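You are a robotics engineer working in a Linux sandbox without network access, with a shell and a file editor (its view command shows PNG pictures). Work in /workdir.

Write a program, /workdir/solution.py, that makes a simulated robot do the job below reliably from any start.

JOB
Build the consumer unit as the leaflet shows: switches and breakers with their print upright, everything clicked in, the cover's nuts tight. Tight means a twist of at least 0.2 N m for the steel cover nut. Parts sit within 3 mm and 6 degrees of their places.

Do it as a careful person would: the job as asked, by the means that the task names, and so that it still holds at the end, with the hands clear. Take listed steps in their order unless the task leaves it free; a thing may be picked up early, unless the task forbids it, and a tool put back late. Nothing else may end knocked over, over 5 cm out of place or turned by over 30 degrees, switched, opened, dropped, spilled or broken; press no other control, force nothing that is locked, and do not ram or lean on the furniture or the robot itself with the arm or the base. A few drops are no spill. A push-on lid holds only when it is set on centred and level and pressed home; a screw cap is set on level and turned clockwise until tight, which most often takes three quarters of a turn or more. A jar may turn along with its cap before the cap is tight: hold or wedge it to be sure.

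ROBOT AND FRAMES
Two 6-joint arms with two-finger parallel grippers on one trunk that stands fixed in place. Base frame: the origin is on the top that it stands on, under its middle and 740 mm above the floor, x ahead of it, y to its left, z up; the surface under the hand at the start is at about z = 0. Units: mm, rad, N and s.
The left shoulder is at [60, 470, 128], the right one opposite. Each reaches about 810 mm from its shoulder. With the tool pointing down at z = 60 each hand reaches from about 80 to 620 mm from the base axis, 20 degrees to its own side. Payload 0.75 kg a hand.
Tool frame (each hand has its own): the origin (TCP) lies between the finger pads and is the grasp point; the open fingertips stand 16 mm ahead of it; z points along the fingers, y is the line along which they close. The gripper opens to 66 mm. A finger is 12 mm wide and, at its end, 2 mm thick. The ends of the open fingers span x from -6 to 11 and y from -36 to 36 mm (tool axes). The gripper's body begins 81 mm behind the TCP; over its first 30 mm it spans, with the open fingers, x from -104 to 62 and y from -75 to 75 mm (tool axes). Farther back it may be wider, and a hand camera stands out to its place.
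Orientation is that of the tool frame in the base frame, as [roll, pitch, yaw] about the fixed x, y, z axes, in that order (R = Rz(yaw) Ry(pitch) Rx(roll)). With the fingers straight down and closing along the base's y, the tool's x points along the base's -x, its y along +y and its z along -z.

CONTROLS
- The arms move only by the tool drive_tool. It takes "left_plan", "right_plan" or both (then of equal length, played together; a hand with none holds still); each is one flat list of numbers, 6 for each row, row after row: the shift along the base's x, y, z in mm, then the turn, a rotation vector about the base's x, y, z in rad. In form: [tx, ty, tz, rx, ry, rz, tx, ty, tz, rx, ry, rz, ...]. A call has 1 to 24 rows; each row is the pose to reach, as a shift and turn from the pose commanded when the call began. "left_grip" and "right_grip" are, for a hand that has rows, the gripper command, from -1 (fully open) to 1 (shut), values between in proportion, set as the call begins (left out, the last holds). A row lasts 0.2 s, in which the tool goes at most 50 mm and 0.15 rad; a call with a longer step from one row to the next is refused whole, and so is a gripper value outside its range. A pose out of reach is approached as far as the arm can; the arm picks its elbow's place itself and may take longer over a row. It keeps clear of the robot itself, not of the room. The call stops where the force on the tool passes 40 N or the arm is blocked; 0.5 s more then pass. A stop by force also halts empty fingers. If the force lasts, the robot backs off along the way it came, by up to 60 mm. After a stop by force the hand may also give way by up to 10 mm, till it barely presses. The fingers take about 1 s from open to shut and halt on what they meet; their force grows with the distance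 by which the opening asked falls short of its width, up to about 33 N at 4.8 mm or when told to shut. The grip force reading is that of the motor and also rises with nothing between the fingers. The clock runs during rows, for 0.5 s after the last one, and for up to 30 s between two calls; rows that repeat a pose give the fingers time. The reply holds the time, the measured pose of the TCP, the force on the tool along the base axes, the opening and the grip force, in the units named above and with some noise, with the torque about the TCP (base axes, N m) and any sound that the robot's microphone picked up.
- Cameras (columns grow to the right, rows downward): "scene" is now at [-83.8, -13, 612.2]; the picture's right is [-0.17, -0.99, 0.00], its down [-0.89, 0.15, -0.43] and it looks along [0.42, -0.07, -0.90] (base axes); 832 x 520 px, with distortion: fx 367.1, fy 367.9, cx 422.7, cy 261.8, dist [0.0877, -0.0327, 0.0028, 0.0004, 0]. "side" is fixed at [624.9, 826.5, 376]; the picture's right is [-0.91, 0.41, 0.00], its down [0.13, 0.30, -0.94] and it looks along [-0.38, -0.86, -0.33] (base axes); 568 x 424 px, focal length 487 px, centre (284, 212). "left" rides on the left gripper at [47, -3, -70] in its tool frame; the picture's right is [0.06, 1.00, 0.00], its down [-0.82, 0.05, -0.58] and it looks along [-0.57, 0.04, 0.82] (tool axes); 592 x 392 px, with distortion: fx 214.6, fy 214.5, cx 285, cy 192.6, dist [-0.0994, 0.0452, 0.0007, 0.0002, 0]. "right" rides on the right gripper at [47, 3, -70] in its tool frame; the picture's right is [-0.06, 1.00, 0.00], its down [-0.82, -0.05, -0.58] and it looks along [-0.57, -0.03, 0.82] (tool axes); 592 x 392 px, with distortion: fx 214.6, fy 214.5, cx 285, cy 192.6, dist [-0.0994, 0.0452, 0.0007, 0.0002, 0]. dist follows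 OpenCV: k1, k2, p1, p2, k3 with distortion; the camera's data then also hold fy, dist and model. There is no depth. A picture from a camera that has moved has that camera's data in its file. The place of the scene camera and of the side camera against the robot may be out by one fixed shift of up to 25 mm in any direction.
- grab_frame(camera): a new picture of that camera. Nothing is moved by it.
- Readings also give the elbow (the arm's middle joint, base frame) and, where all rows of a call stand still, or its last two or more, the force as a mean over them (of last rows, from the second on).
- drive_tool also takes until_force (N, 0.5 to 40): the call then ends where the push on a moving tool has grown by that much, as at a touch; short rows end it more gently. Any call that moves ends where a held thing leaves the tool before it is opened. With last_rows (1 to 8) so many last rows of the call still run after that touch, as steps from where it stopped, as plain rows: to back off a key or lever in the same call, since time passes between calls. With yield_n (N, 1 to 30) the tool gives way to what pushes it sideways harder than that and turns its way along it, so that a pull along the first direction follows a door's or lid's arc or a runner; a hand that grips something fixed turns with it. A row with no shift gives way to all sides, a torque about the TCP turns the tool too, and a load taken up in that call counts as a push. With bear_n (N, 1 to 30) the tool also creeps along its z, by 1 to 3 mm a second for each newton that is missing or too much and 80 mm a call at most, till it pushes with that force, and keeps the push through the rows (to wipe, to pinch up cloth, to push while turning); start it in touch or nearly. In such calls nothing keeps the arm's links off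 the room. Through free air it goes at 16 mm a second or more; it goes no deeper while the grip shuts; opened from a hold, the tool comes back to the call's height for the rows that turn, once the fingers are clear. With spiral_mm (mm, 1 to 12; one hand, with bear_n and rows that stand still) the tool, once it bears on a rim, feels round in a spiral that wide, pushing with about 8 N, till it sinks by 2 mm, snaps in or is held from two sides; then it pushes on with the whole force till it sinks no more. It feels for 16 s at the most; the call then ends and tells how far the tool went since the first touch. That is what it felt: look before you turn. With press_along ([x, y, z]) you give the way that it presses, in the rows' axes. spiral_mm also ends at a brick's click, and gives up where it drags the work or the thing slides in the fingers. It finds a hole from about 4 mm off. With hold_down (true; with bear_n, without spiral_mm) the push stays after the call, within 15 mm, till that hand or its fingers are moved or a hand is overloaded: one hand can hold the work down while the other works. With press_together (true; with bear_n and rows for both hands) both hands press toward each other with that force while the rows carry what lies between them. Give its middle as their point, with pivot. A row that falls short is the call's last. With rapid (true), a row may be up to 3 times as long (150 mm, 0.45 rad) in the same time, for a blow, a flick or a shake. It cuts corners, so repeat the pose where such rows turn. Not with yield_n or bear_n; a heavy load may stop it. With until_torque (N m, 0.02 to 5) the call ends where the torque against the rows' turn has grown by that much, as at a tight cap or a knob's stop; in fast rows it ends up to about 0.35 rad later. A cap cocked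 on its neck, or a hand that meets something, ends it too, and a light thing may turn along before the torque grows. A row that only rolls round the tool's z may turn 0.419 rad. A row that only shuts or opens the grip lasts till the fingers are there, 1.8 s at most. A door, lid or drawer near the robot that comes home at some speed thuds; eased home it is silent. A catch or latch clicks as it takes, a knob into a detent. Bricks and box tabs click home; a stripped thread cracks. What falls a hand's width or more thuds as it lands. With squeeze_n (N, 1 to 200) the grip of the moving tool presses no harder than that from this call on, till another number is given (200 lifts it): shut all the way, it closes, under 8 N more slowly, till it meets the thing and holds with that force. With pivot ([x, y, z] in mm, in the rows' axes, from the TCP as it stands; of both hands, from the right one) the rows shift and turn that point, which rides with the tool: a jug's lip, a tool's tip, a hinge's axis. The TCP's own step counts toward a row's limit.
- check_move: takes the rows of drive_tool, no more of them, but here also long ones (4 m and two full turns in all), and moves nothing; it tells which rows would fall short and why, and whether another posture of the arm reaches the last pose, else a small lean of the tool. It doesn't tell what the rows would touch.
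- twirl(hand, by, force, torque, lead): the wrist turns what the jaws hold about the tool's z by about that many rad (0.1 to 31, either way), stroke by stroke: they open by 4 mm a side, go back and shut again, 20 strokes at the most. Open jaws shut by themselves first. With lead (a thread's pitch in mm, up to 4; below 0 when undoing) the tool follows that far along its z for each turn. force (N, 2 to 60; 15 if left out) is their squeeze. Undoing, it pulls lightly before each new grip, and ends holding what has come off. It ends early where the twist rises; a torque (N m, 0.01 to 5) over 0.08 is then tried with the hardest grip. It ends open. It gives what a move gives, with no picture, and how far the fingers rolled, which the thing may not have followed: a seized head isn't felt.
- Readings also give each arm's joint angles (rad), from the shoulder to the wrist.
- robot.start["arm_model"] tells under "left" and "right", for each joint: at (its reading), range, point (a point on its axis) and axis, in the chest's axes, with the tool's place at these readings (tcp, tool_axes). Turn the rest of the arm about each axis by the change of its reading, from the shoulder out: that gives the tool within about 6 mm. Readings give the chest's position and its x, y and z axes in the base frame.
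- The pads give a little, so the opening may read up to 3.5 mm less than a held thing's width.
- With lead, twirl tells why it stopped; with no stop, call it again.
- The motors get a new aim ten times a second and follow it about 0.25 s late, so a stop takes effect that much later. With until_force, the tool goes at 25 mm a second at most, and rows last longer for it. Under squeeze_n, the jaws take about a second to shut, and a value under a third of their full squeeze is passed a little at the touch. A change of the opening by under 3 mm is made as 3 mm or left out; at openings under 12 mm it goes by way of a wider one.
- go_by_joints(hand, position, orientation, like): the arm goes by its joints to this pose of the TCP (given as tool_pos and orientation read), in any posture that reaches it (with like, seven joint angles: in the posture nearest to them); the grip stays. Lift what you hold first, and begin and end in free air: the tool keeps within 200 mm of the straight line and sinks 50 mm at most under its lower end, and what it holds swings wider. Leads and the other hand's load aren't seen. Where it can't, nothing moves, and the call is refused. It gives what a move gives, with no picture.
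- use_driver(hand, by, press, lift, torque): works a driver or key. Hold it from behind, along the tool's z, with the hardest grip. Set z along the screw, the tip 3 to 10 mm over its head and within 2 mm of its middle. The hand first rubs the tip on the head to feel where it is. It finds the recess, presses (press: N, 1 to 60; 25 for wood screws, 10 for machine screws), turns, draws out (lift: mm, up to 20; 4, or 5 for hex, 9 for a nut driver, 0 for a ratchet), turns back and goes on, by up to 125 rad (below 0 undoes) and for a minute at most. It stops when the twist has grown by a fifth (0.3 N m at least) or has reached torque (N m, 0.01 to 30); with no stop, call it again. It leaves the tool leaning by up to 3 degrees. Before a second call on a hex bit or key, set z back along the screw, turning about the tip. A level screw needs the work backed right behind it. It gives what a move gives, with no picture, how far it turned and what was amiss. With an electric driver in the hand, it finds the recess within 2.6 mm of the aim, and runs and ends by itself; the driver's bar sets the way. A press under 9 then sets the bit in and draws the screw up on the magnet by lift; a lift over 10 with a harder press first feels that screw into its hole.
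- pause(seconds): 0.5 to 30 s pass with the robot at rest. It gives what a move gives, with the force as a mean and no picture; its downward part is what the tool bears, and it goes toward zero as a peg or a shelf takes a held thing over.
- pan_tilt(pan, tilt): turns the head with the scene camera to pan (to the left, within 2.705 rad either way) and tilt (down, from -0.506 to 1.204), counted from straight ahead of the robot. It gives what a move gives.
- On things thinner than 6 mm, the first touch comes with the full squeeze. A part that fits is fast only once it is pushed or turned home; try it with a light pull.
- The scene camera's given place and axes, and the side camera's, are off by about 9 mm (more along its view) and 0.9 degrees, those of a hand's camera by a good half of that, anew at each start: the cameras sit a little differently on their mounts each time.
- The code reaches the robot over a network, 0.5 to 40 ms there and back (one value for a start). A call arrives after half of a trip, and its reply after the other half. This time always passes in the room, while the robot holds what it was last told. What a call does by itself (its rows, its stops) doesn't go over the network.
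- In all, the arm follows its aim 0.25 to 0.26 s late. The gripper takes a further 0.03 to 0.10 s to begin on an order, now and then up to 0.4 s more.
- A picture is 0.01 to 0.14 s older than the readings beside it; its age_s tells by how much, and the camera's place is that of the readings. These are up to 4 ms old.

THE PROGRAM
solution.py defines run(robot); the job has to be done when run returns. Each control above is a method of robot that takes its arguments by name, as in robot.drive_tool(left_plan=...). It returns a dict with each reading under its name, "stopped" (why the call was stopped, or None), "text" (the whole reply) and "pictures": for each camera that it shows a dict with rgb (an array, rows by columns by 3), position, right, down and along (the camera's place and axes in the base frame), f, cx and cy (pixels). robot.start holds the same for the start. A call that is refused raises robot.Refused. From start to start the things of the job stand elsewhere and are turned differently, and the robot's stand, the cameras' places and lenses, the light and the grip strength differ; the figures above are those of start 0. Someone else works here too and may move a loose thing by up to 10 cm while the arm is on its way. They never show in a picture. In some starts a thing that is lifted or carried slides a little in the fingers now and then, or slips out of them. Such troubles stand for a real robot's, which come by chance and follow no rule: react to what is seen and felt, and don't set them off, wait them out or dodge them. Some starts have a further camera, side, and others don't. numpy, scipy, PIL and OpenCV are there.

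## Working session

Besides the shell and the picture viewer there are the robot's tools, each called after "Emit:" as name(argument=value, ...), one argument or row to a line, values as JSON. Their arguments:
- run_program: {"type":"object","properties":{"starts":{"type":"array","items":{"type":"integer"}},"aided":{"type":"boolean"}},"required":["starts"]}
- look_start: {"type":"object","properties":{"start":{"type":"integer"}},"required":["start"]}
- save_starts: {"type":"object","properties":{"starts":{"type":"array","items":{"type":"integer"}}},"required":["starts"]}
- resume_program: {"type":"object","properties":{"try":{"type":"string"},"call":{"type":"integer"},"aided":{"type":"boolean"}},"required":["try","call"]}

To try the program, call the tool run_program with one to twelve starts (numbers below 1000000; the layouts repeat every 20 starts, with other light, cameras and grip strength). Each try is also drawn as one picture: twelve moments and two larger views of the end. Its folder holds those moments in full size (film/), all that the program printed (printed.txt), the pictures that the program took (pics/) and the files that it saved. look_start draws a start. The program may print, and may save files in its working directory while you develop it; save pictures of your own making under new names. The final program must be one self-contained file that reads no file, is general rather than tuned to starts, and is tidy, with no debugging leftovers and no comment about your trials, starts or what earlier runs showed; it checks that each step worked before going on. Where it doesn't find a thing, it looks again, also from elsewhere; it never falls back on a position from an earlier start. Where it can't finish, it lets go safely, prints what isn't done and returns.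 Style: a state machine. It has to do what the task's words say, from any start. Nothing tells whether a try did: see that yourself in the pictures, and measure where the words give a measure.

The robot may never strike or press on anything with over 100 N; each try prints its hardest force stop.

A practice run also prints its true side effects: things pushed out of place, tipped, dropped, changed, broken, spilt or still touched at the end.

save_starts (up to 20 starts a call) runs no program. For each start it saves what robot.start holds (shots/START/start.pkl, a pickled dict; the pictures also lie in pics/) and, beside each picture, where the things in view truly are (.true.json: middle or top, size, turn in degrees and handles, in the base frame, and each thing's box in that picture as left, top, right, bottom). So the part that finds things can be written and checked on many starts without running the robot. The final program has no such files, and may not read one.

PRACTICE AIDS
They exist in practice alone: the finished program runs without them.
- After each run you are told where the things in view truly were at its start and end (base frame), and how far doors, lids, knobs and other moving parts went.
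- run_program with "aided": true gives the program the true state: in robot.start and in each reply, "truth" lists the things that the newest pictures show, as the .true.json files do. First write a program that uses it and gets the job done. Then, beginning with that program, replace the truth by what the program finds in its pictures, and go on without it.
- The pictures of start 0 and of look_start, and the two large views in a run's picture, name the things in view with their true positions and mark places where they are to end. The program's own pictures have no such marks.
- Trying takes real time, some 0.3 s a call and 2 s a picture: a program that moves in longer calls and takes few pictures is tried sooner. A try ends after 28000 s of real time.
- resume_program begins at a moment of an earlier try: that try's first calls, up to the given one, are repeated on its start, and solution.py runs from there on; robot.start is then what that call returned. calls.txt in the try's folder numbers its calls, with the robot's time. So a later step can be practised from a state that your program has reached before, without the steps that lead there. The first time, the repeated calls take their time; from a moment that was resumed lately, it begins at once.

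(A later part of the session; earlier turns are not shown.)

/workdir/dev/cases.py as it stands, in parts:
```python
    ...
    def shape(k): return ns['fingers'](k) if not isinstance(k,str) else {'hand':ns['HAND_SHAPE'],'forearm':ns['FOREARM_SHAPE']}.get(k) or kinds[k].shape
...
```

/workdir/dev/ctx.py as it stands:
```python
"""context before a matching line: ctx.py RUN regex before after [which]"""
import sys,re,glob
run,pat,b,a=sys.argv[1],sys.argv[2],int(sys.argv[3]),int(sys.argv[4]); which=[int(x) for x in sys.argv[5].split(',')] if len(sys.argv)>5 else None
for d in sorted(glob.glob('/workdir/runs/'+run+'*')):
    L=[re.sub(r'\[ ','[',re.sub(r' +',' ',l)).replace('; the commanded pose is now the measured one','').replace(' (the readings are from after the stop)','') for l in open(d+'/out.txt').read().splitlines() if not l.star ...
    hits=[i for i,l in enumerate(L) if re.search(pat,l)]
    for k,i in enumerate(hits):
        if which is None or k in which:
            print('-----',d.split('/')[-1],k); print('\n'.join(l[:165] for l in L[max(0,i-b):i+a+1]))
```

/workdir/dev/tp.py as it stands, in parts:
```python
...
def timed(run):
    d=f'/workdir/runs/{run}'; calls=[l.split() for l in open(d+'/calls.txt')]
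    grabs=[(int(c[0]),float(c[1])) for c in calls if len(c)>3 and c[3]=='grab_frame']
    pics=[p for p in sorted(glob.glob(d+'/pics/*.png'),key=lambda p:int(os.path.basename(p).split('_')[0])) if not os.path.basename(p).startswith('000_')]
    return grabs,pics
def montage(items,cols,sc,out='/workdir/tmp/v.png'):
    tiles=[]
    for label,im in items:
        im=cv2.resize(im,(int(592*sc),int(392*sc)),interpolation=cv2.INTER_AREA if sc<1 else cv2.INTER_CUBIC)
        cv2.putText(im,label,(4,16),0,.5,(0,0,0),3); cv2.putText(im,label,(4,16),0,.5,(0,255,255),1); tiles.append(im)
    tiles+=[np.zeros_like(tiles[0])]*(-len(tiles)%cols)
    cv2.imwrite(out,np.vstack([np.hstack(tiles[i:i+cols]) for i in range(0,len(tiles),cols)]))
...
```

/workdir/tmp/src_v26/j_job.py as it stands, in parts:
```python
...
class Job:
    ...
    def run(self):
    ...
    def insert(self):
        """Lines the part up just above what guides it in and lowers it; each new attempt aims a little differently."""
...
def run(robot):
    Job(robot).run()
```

View /workdir/tmp/v.png

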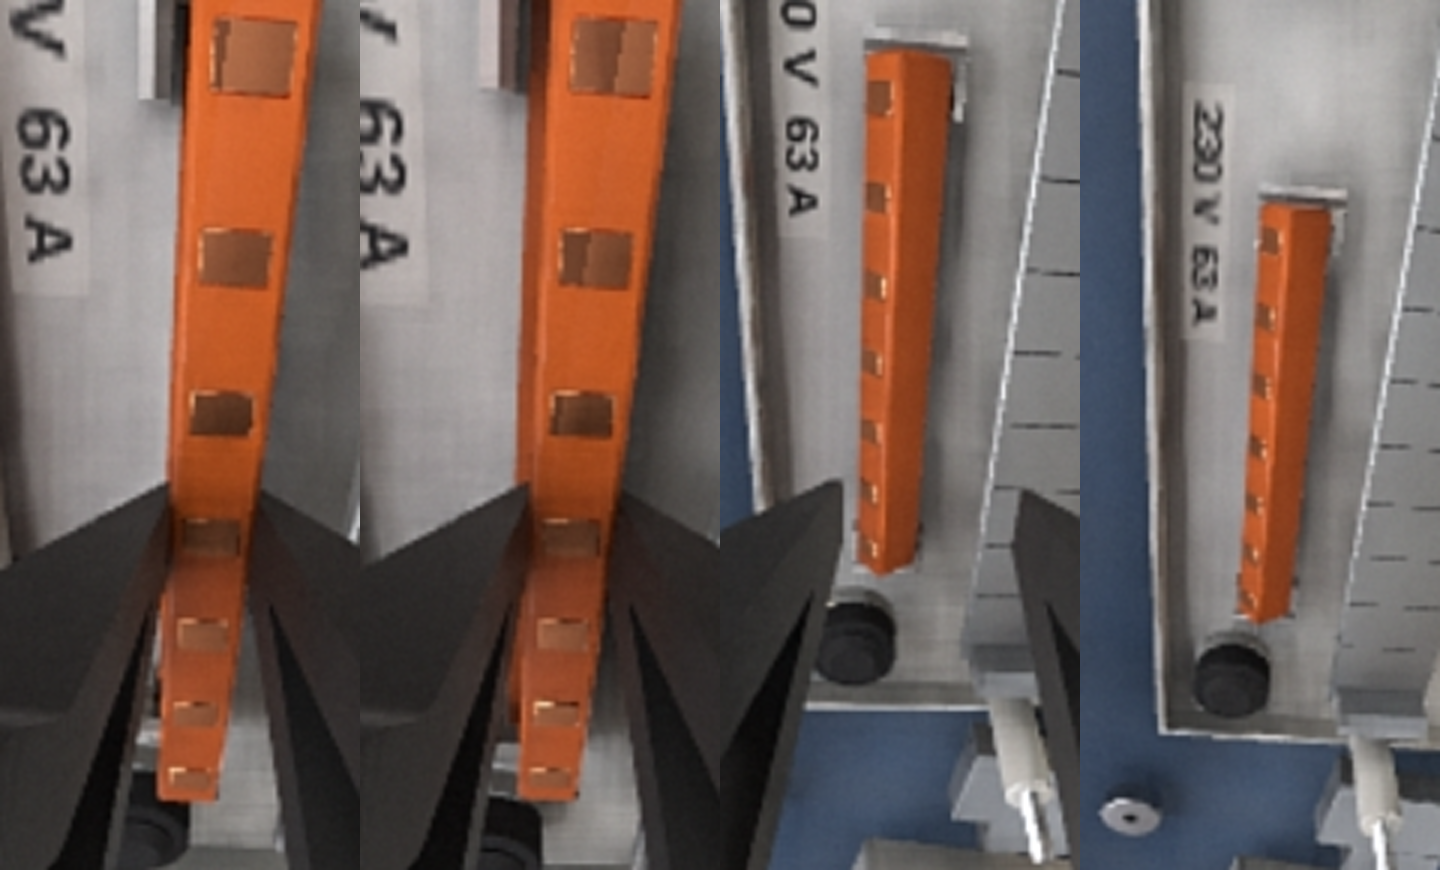

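```bash
cd /workdir; python3 - <<'E'
import sys; sys.path.insert(0,'dev'); import tp,cv2,numpy as np,os,glob
tiles=[]
for s in range(200,212):
    f=sorted(glob.glob(f'runs/026_start{s}/film/*.png'))[-1]; im=cv2.imread(f)
    hsv=cv2.cvtColor(im,cv2.COLOR_BGR2HSV); H,W=im.shape[:2]
    m=((hsv[...,0]>20)&(hsv[...,0]<33)&(hsv[...,1]>150)&(hsv[...,2]>150)); m[:int(H*.27)]=0; m[int(H*.55):]=0; m[:,:int(W*.35)]=0; m[:,int(W*.68):]=0
    y,x=np.median(np.nonzero(m),axis=1).astype(int) if m.any() else (H//2,W//2)
    c=cv2.resize(im[y-45:y+55,x-100:x+100],None,fx=2.6,fy=2.6,interpolation=cv2.INTER_CUBIC); cv2.putText(c,str(s),(4,20),0,.7,(0,0,255),2); tiles.append(c)
print(im.shape)
cv2.imwrite('tmp/v.png',np.vstack([np.hstack(tiles[i:i+3]) for i in range(0,12,3)]))
E
```

```text
(400, 640, 3)
```

View /workdir/tmp/v.png

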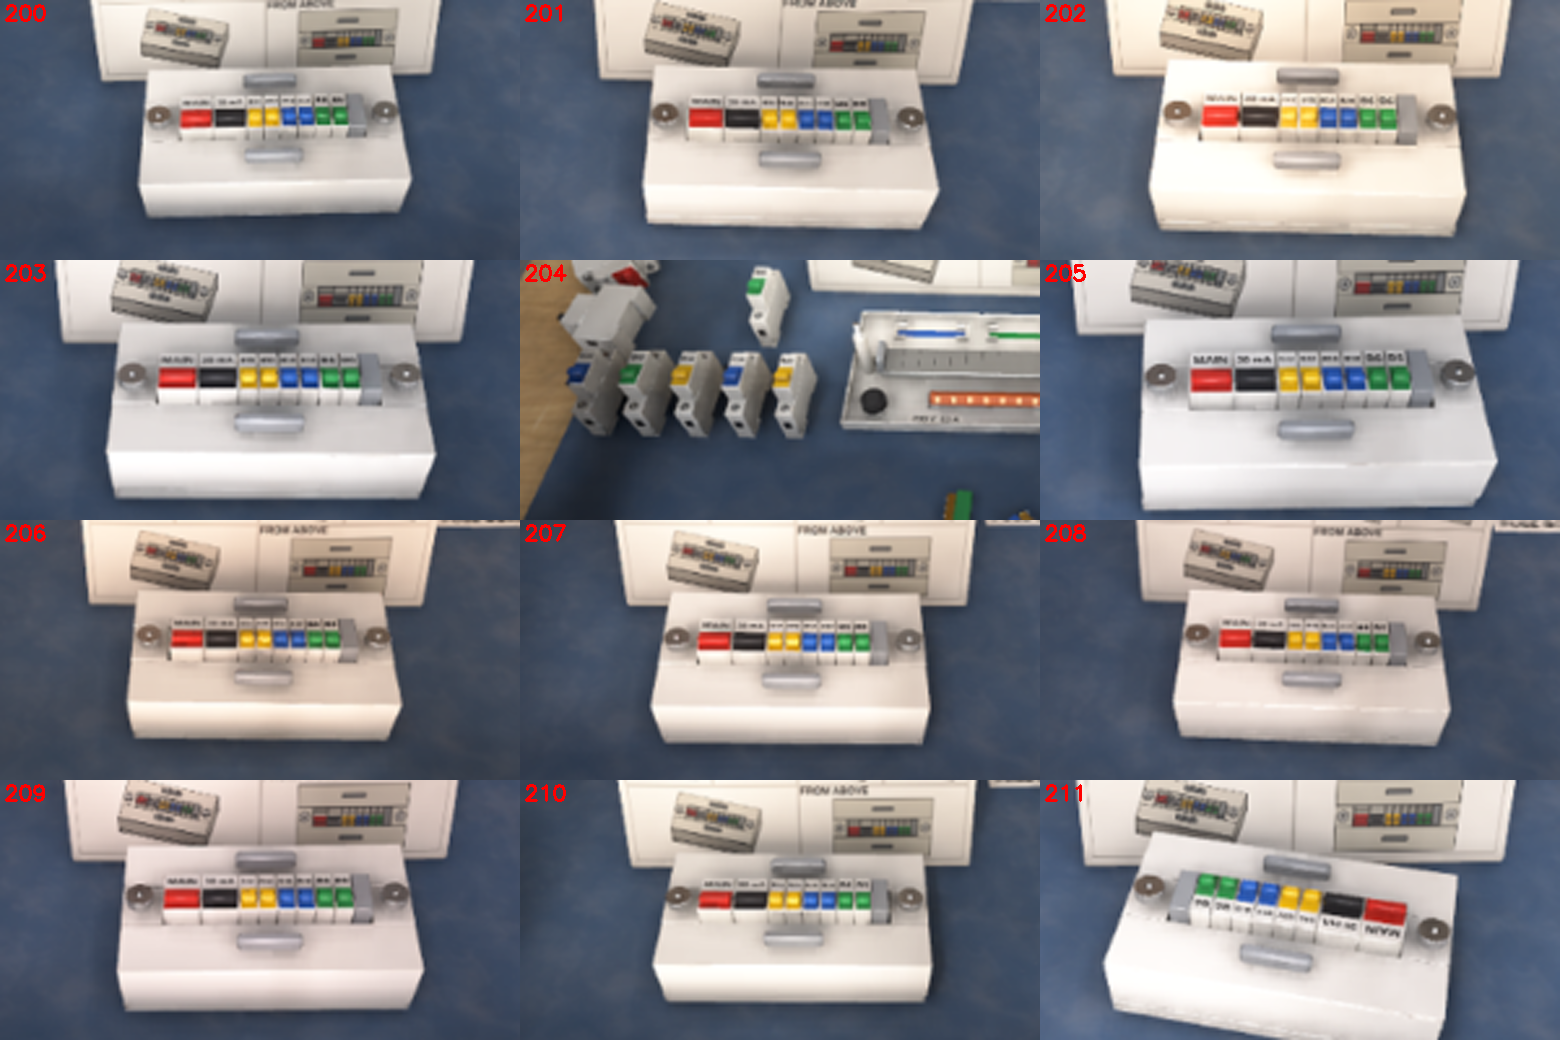

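```bash
cd /workdir
python3 dev/tp.py 026_start208 225 460 4 0.66 20; awk '$2>238 && $2<268' runs/026_start208/calls.txt | awk '{printf "%s %s %s; ",$1,$2,substr($4,1,5)}'; python3 dev/ctx.py 024_start124 "grommet is not home" 22 2 0 | cut -c1-150
```

```text
365 365
['#134 230s 161_right', '#138 238s 166_right', '#144 244s 172_right', '#151 250s 180_right', '#164 266s 194_right', '#171 278s 201_right', '#176 283s 206_right', '#190 297s 221_right', '#205 314s 237_right', '#210 324s 243_right', '#217 333s 250_right', '#232 356s 266_right', '#240 369s 275_right', '#245 374s 280_right', '#251 385s 286_right', '#261 396s 297_right', '#273 414s 310_scene', '#279 426s 316_right', '#284 431s 321_right', '#306 455s 344_right']
139 239.2 drive; 140 241.1 drive; 141 242.6 drive; 142 242.6 grab_; 143 244.4 drive; 144 244.4 grab_; 145 246.1 drive; 146 247.0 drive; 147 247.9 drive; 148 247.9 grab_; 149 248.9 drive; 150 249.8 drive; 151 249.9 grab_; 152 252.8 drive; 153 254.6 drive; 154 256.1 drive; 155 256.1 grab_; 156 257.4 drive; 157 258.5 drive; 158 259.6 drive; 159 260.8 drive; 160 261.5 go_by; 161 262.6 drive; 162 263.5 drive; 163 266.0 drive; 164 266.0 grab_; ----- 024_start124 0
 track #75 grommet m0.75 c0.92 n51 [0.1 0.0 0.1|0.2 -0.1 0.0] err[6.3 0.9 -3.0] tilt 0/178
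 track #75 base m0.93 c0.95 n490 [-0.2 -0.4 0.0|-0.1 -0.0 -0.0] err[8.8 -0.1 -0.3] tilt 0/0
 align [-0.2 1.7 3.7|0.0 0.1 -0.0] -> [0.7 -0.1 -1.7|-0.4 -0.3 1.1] 2 nudges
 track #78 grommet m0.72 c0.93 n49 [-0.0 -0.0 -0.1|0.0 0.2 0.2] err[6.7 0.6 -3.7] tilt 0/178
 track #78 base m0.92 c0.96 n504 [0.1 -0.3 -0.1|0.0 -0.0 -0.0] err[8.6 -0.1 -0.3] tilt 0/0
 align [0.4 -0.3 -1.7|-0.4 -0.1 1.3] -> [0.4 -0.3 -1.7|-0.4 -0.1 1.3] 0 nudges
 lower [0.3 0.7 2.2|0.0 0.0 -0.1] read [1.5 -2.8 4.2]
 track #81 grommet m0.71 c0.93 n45 [-0.2 -0.9 1.5|-2.7 -2.1 1.6] err[8.1 0.8 -1.7] tilt 3/178
 track #81 base m0.91 c0.91 n482 [0.2 0.5 -0.0|0.1 -0.0 -0.1] err[8.7 -0.1 -0.3] tilt 0/0
 is_in True [-0.3 -0.3 1.3|-0.7 3.4 0.0] TRUE in base [108.9 -52.1 7.5] tilt 178 yaw -107.0 base [363.0, 52.0, 52.0] -91.0
== press #81 t141 grommet
 bear 20 read [0.0 1.7 17.2] |17| moved [0.3 0.2 -0.0] 
 bear 31 read [6.0 -13.8 29.1] |33| moved [0.2 0.5 -0.6] 
 bear 37 read [5.8 -10.3 32.7] |35| moved [0.0 0.1 0.0] 
 !! #85 drive_tool stopped in row 3 (left hand): the force on the tool passed its limit at 40 N []
 bear 50 read [-1.3 2.0 0.2] |2| moved [-0.5 -0.2 -0.3] stopped in row 3 (left hand): the force on the tool passed its limit at 40 N
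 moor [0.0 -0.3 0.0|-0.2 -0.0 -0.0] [3.6 -6.3 -0.1] 
 bear 2 read [4.5 -10.0 6.0] |12| moved [0.1 -0.2 -0.1] 
== release #87 t147 grommet
== check #89 t152 grommet
 track #90 base m0.95 c0.97 n526 [-0.2 0.1 -0.0|-0.1 -0.0 0.1] err[9.0 0.0 -0.3] tilt 0/0
 track #90 grommet m0.86 c0.94 n53 [-1.2 0.4 -1.1|-0.8 5.2 -0.1] err[7.3 0.7 -4.0] tilt 5/180
Setback: the grommet is not home
== recover #90 t152 grommet
== survey #90 t152 
```

View /workdir/tmp/v.png

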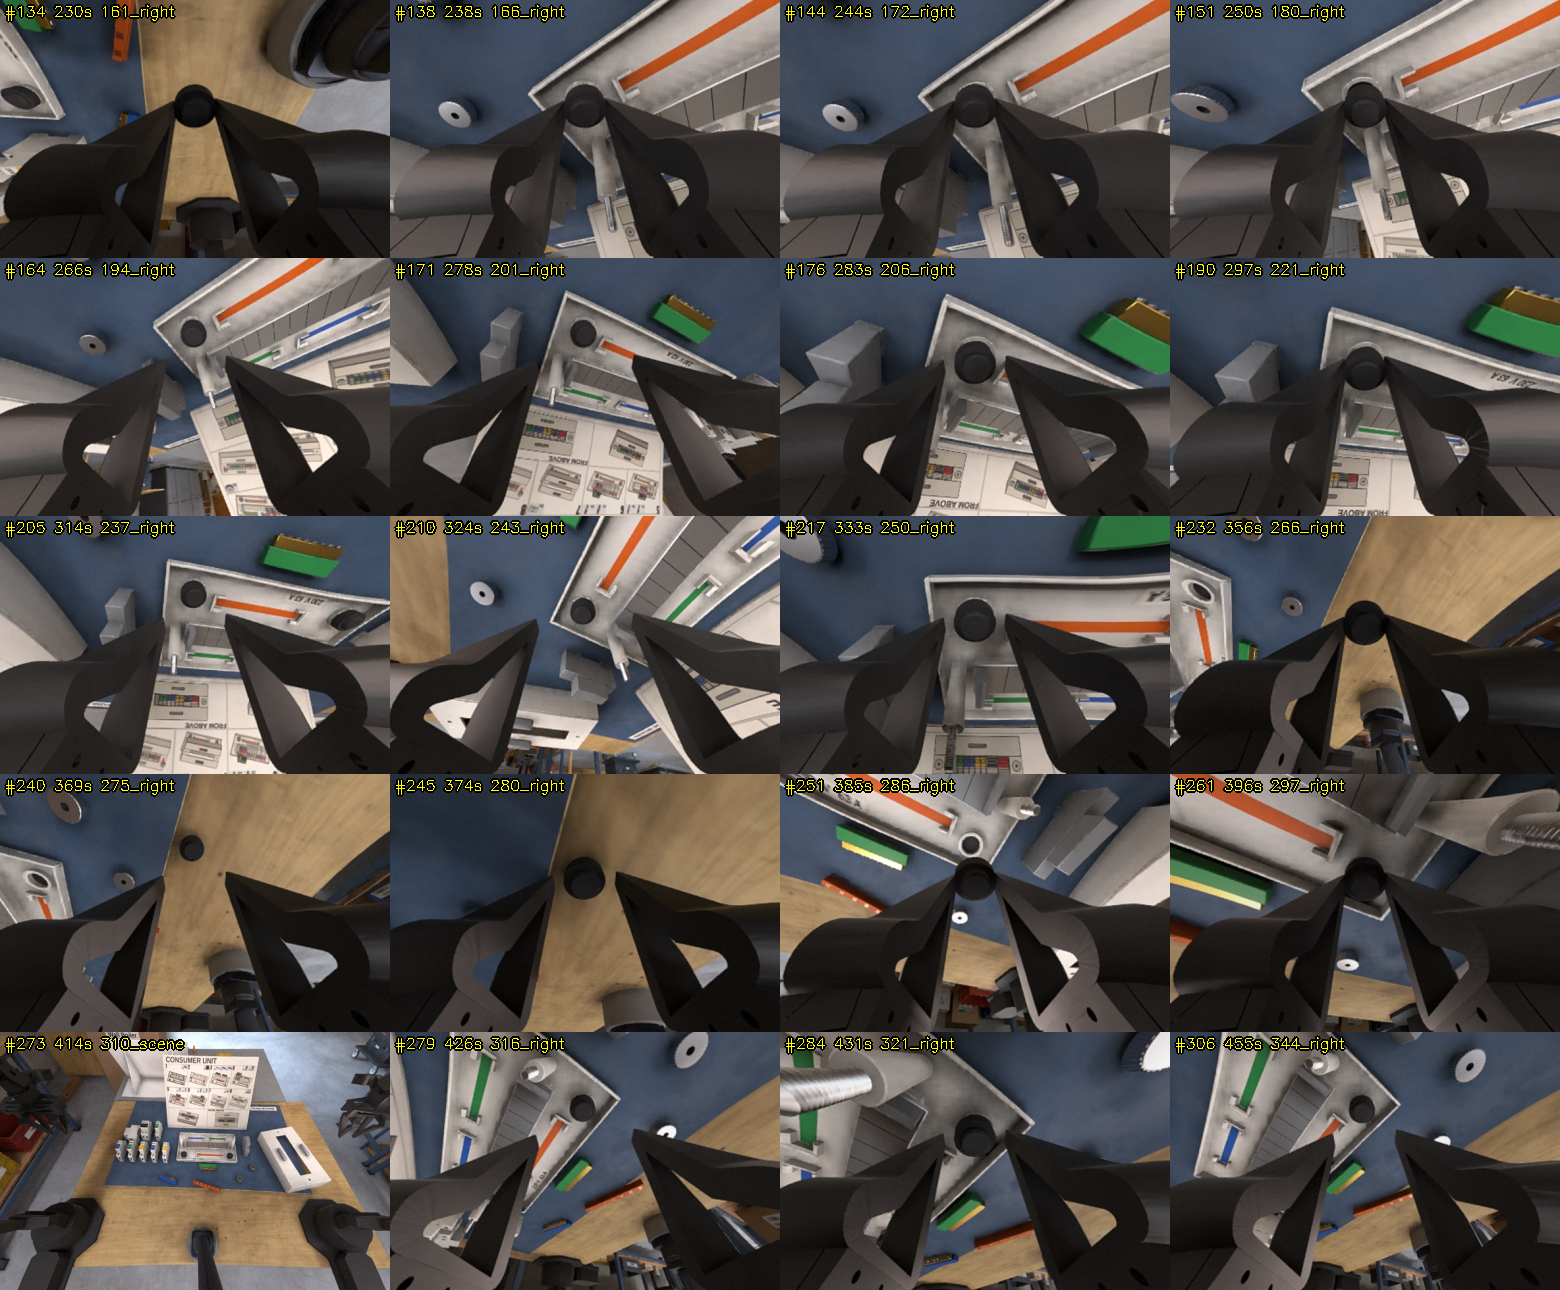

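```bash
cd /workdir; python3 - <<'E'
import sys; sys.path.insert(0,'dev'); import tp,cv2,numpy as np,os
def row(run,ts):
    g,p=tp.timed(run); out=[]
    L=[(t,q) for (n,t),q in zip(g,p) if 'scene' not in q]
    for want in ts:
        t,q=min(L,key=lambda e:abs(e[0]-want)); im=cv2.imread(q)[110:215,240:345].astype(np.float32)
        im=np.uint8(np.clip(255*(im/110)**0.7,0,255)); im=cv2.resize(im,(260,260),interpolation=cv2.INTER_CUBIC)
        cv2.putText(im,f'{run[-3:]} {t:.0f}',(4,16),0,.5,(0,0,255),1); out.append(im)
    return np.hstack(out)
rows=[row('026_start208',[60,70,230,244,283,356]),row('026_start208',[374,385,431,490,520,560]),row('026_start204',[59,70,131,140,190,352])]
cv2.imwrite('tmp/v.png',np.vstack(rows))
E
grep -n "grommet" runs/024_start124/out.txt | grep -i "flipped\|adopt\|Setback\|BUILT" | cut -c1-150 | sed 's/  */ /g' | head -30; sed -n '/^class Surface/,/^class Fit/p' src/d_vision.py | head -60; sed -n '/^def mottling/,/^def /p' src/d_vision.py
```

```text
17: adopt #4 grommet m0.90 c0.86 n21 [136.5 163.8 14.1] err[-0.5 -1.2 0.1] tilt 90/90
19: adopt #4 grommet m0.89 c0.87 n24 [188.5 224.3 19.5] err[-1.5 -0.7 -0.5] tilt 0/0
32: adopt #12 grommet m0.92 c0.92 n53 [196.8 225.6 19.4] err[ 6.8 0.6 -0.6] tilt 0/0
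65: BUILT grommet [0.1 0.3 -1.9|-0.7 0.9 0.9] TRUE in base [-107.1 -51.9 5.5] tilt 0 yaw 70.0 base [363.0, 52.0, 52.0] -91.0
70: adopt #40 grommet m0.88 c0.83 n51 [138.6 164.6 14.1] err[ 1.6 -0.4 0.1] tilt 90/90
103: flipped grommet m0.82 737 -> grommet m0.88 744
127:Setback: the grommet is not home
133: adopt #95 grommet m0.92 c0.99 n41 [317.4 -53.5 20.2] err[ 7.4 2.5 -6.8] tilt 12/180
183:Setback: the grommet is not home
190: flipped grommet m0.90 1495 -> grommet m0.89 1573
191: adopt #140 grommet m0.89 c1.00 n54 [318.1 -53.1 22.4] err[ 8.1 1.9 -4.6] tilt 179/180
267: BUILT grommet [0.0 -0.0 -1.7|-2.1 -0.1 1.4] TRUE in base [108.9 -51.1 5.5] tilt 0 yaw 49.0 base [363.0, 52.0, 52.0] -91.0
class Surface:
    """Points of a shape's faces that a camera should see, each with the area that it stands for."""

    def __init__(self, picture, shape, T, others, lowest=-np.inf):
        facing = (shape.face_normal * unit(-T[:3, :3].T @ T[:3, 3] - shape.face)).sum(1)
        every = np.flatnonzero((facing > 0.1) & (shape.face[:, 2] > lowest))
        which = every[:250]
        paint, points = shape.face_paint[which], apply(T, shape.face[which])
        area = facing[which] * shape.face_area * np.bincount(shape.face_paint[every])[paint] / np.bincount(paint)[paint]
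        own = cast([(shape, T)], unit(points))[0] > norm(points, axis=1) - 0.4
        keep = own & picture.shows(points) & (cast(others, unit(points))[0] > norm(points, axis=1) - 0.4)
        self.paint, self.area = paint[keep], area[keep]
        self.share = self.area.sum() / (area[own].sum() + 1e-9)
        self.colours = picture.colours(picture.project(points))[keep]
        self.match = allowance(tints(self.colours), self.paint) @ self.area / (self.area.sum() + 1e-9)
        self.evidence = evidence(tints(self.colours), self.paint) @ self.area


def mottling(picture, shape, T):
    """The share of the changes in brightness within a shape's outline that its slopes and materials don't explain."""
    corners = picture.project(apply(T, shape.hull))
    low, high = np.clip([corners.min(0) - 1, corners.max(0) + 2], 0, (picture.width, picture.height)).astype(int)
    if (high - low).min() < 8:
        return 1.0
    pixels, window = np.mgrid[low[0]:high[0], low[1]:high[1]].T, np.s_[low[1]:high[1], low[0]:high[0]]
    _, paint, normal = cast([(shape, T)], picture.rays(pixels.reshape(-1, 2)))
    terms = np.column_stack([paint[:, None] == np.unique(shape.paint), normal,
                             normal[:, [0, 0, 1, 0, 1]] * normal[:, [1, 2, 2, 0, 1]]])
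    inside = (paint != NOTHING).reshape(pixels.shape[:2]) & picture.valid[window]
    inside = cv2.erode(inside.astype(np.uint8), np.ones((5, 5)), borderValue=0) > 0
    if inside.sum() < 30:
        return 1.0
    terms = cv2.GaussianBlur(terms.reshape(*inside.shape, -1), (0, 0), 0.9)[inside]
    brightness = picture.rgb[window].mean(2)[inside]
    return (brightness - terms @ np.linalg.lstsq(terms, brightness, rcond=1e-3)[0]).std() / (brightness.std() + 0.1) + 0.01


def find_fingers(picture, opening, guess):
    """The tool's pose in its own camera's frame, from where the fingers show."""
    first = Fit(picture, fingers(opening), guess, spread((5, 5, 9), 0.5))
    return Fit(picture, fingers(opening), pose(guess[:3, :3], first.pose[:3, 3]), spread(1, 0.5))
def mottling(picture, shape, T):
    """The share of the changes in brightness within a shape's outline that its slopes and materials don't explain."""
    corners = picture.project(apply(T, shape.hull))
    low, high = np.clip([corners.min(0) - 1, corners.max(0) + 2], 0, (picture.width, picture.height)).astype(int)
    if (high - low).min() < 8:
        return 1.0
    pixels, window = np.mgrid[low[0]:high[0], low[1]:high[1]].T, np.s_[low[1]:high[1], low[0]:high[0]]
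    _, paint, normal = cast([(shape, T)], picture.rays(pixels.reshape(-1, 2)))
    terms = np.column_stack([paint[:, None] == np.unique(shape.paint), normal,
                             normal[:, [0, 0, 1, 0, 1]] * normal[:, [1, 2, 2, 0, 1]]])
    inside = (paint != NOTHING).reshape(pixels.shape[:2]) & picture.valid[window]
    inside = cv2.erode(inside.astype(np.uint8), np.ones((5, 5)), borderValue=0) > 0
    if inside.sum() < 30:
        return 1.0
    terms = cv2.GaussianBlur(terms.reshape(*inside.shape, -1), (0, 0), 0.9)[inside]
    brightness = picture.rgb[window].mean(2)[inside]
    return (brightness - terms @ np.linalg.lstsq(terms, brightness, rcond=1e-3)[0]).std() / (brightness.std() + 0.1) + 0.01


def find_fingers(picture, opening, guess):
```

View /workdir/tmp/v.png

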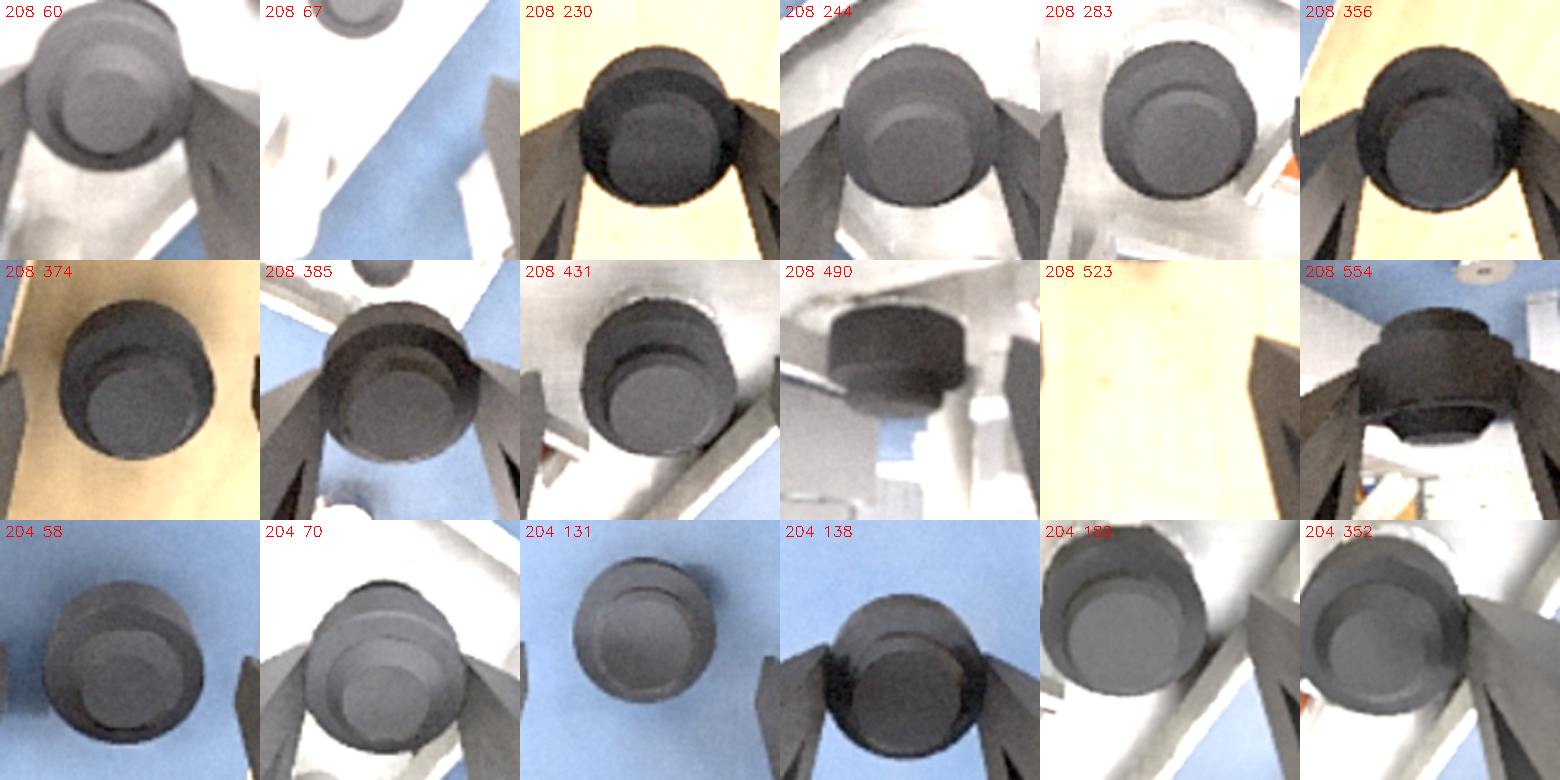

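```bash
cd /workdir; cat > dev/tq.py <<'E'
"""tq.py cols scale RUN:t:n ...: the last n pictures up to time t of each -> tmp/v.png"""
import sys,os,cv2; sys.path.insert(0,'/workdir/dev'); import tp
items=[]
for a in sys.argv[3:]:
    run,t,n=a.split(':'); g,p=tp.timed(run if '_' in run else os.environ.get('RUN','026')+'_start'+run)
    items+=[(f'{run[-3:]} {tt:.0f}s {os.path.basename(q)[:-4]}',cv2.imread(q)) for (k,tt),q in zip(g,p) if tt<=float(t)+.7][-int(n):]
tp.montage(items,int(sys.argv[1]),float(sys.argv[2]))
E
python3 dev/tq.py 4 0.66 200:1122:4 203:1162:4 200:1440:2 210:1324:2 200:849:4 206:986:4
```

```text
(no output)
```

View /workdir/tmp/v.png

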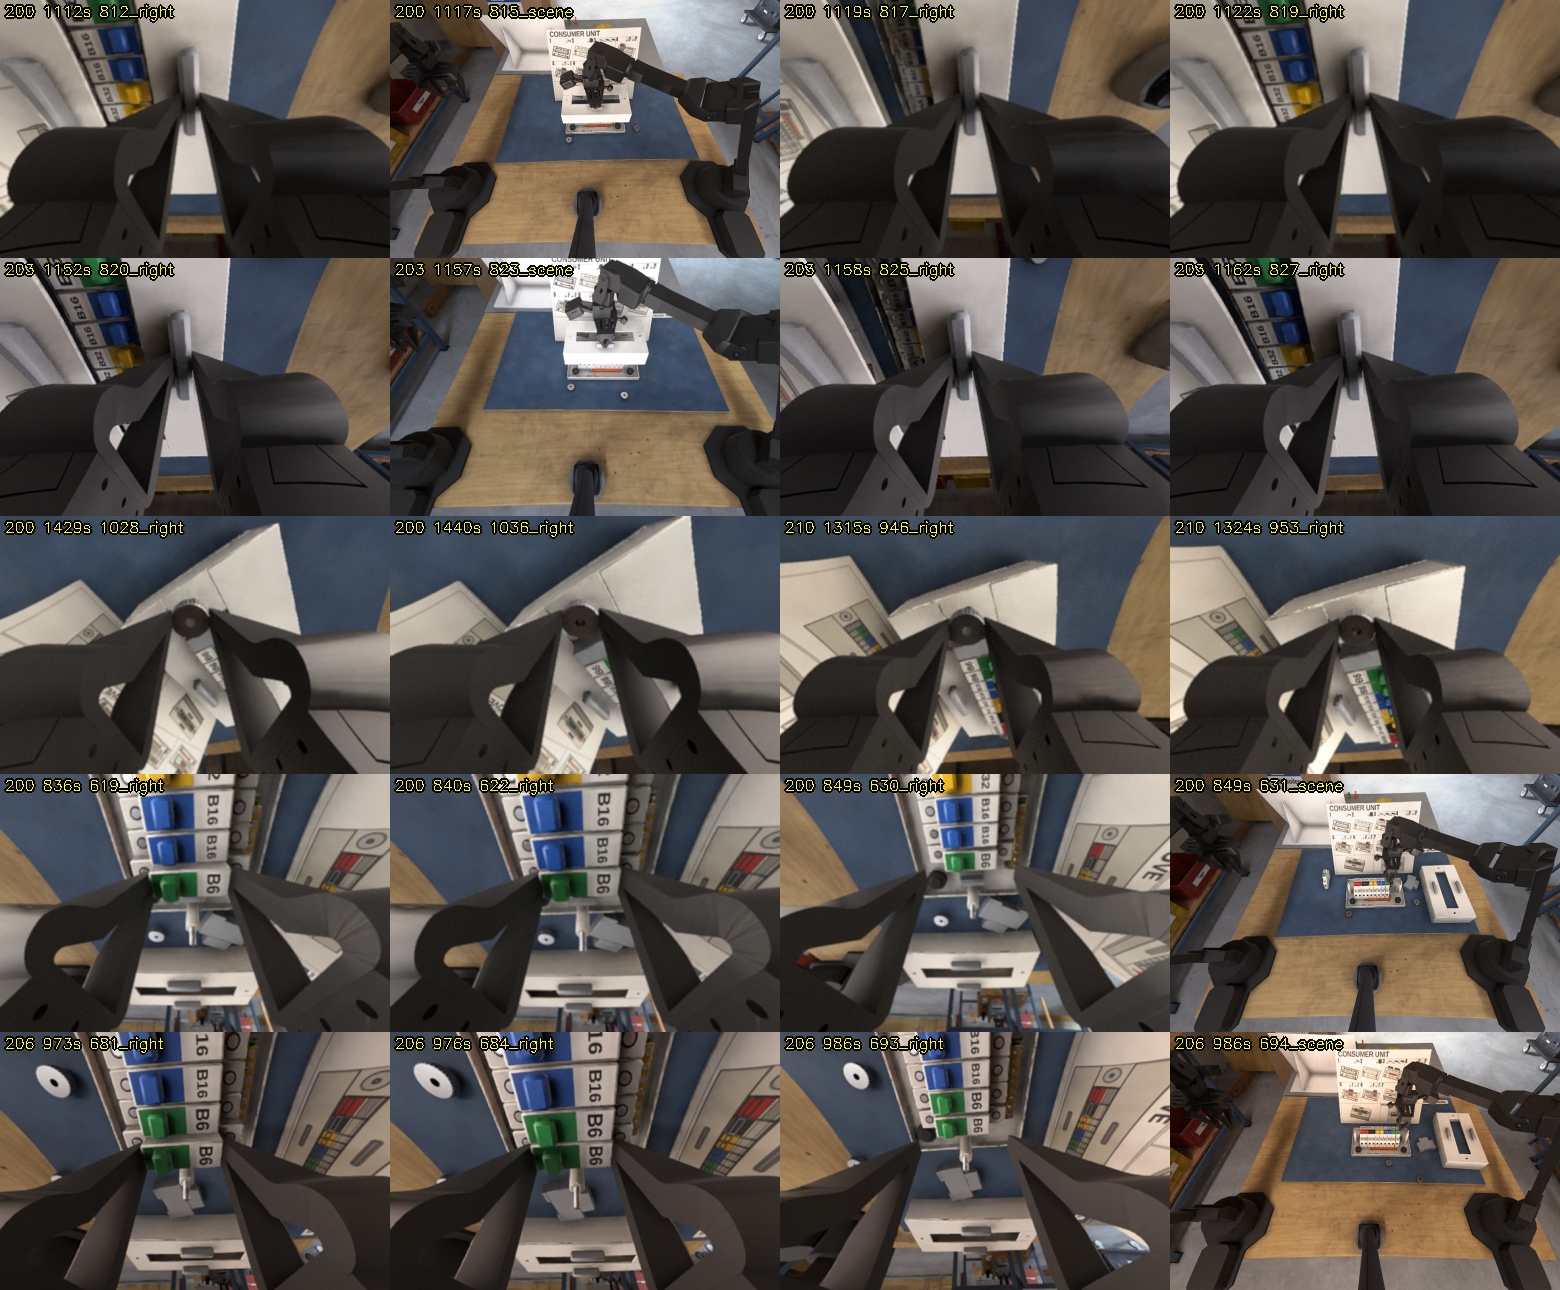

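```bash
cd /workdir; ls; wc -l src/*.py solution.py; cmp solution.py runs/026_start200/solution.py && echo same; ls runs | tail -20
```

```text
dev
pics
runs
shots
solution.py
src
start0
tmp
   128 src/a_geometry.py
   159 src/b_solids.py
    73 src/c0_arm.py
    69 src/c1_gripper.py
    90 src/c2_parts.py
   141 src/c3_kinds.py
   349 src/d_vision.py
   109 src/e_belief.py
   381 src/f_view.py
   143 src/g_room.py
   168 src/h_plan.py
   345 src/i_arm.py
   528 src/j_job.py
  2683 solution.py
  5366 total
same
024_start117
024_start118
024_start119
024_start121
024_start124
024_start127
024_start129
025_start119
026_start200
026_start201
026_start202
026_start203
026_start204
026_start205
026_start206
026_start207
026_start208
026_start209
026_start210
026_start211
```

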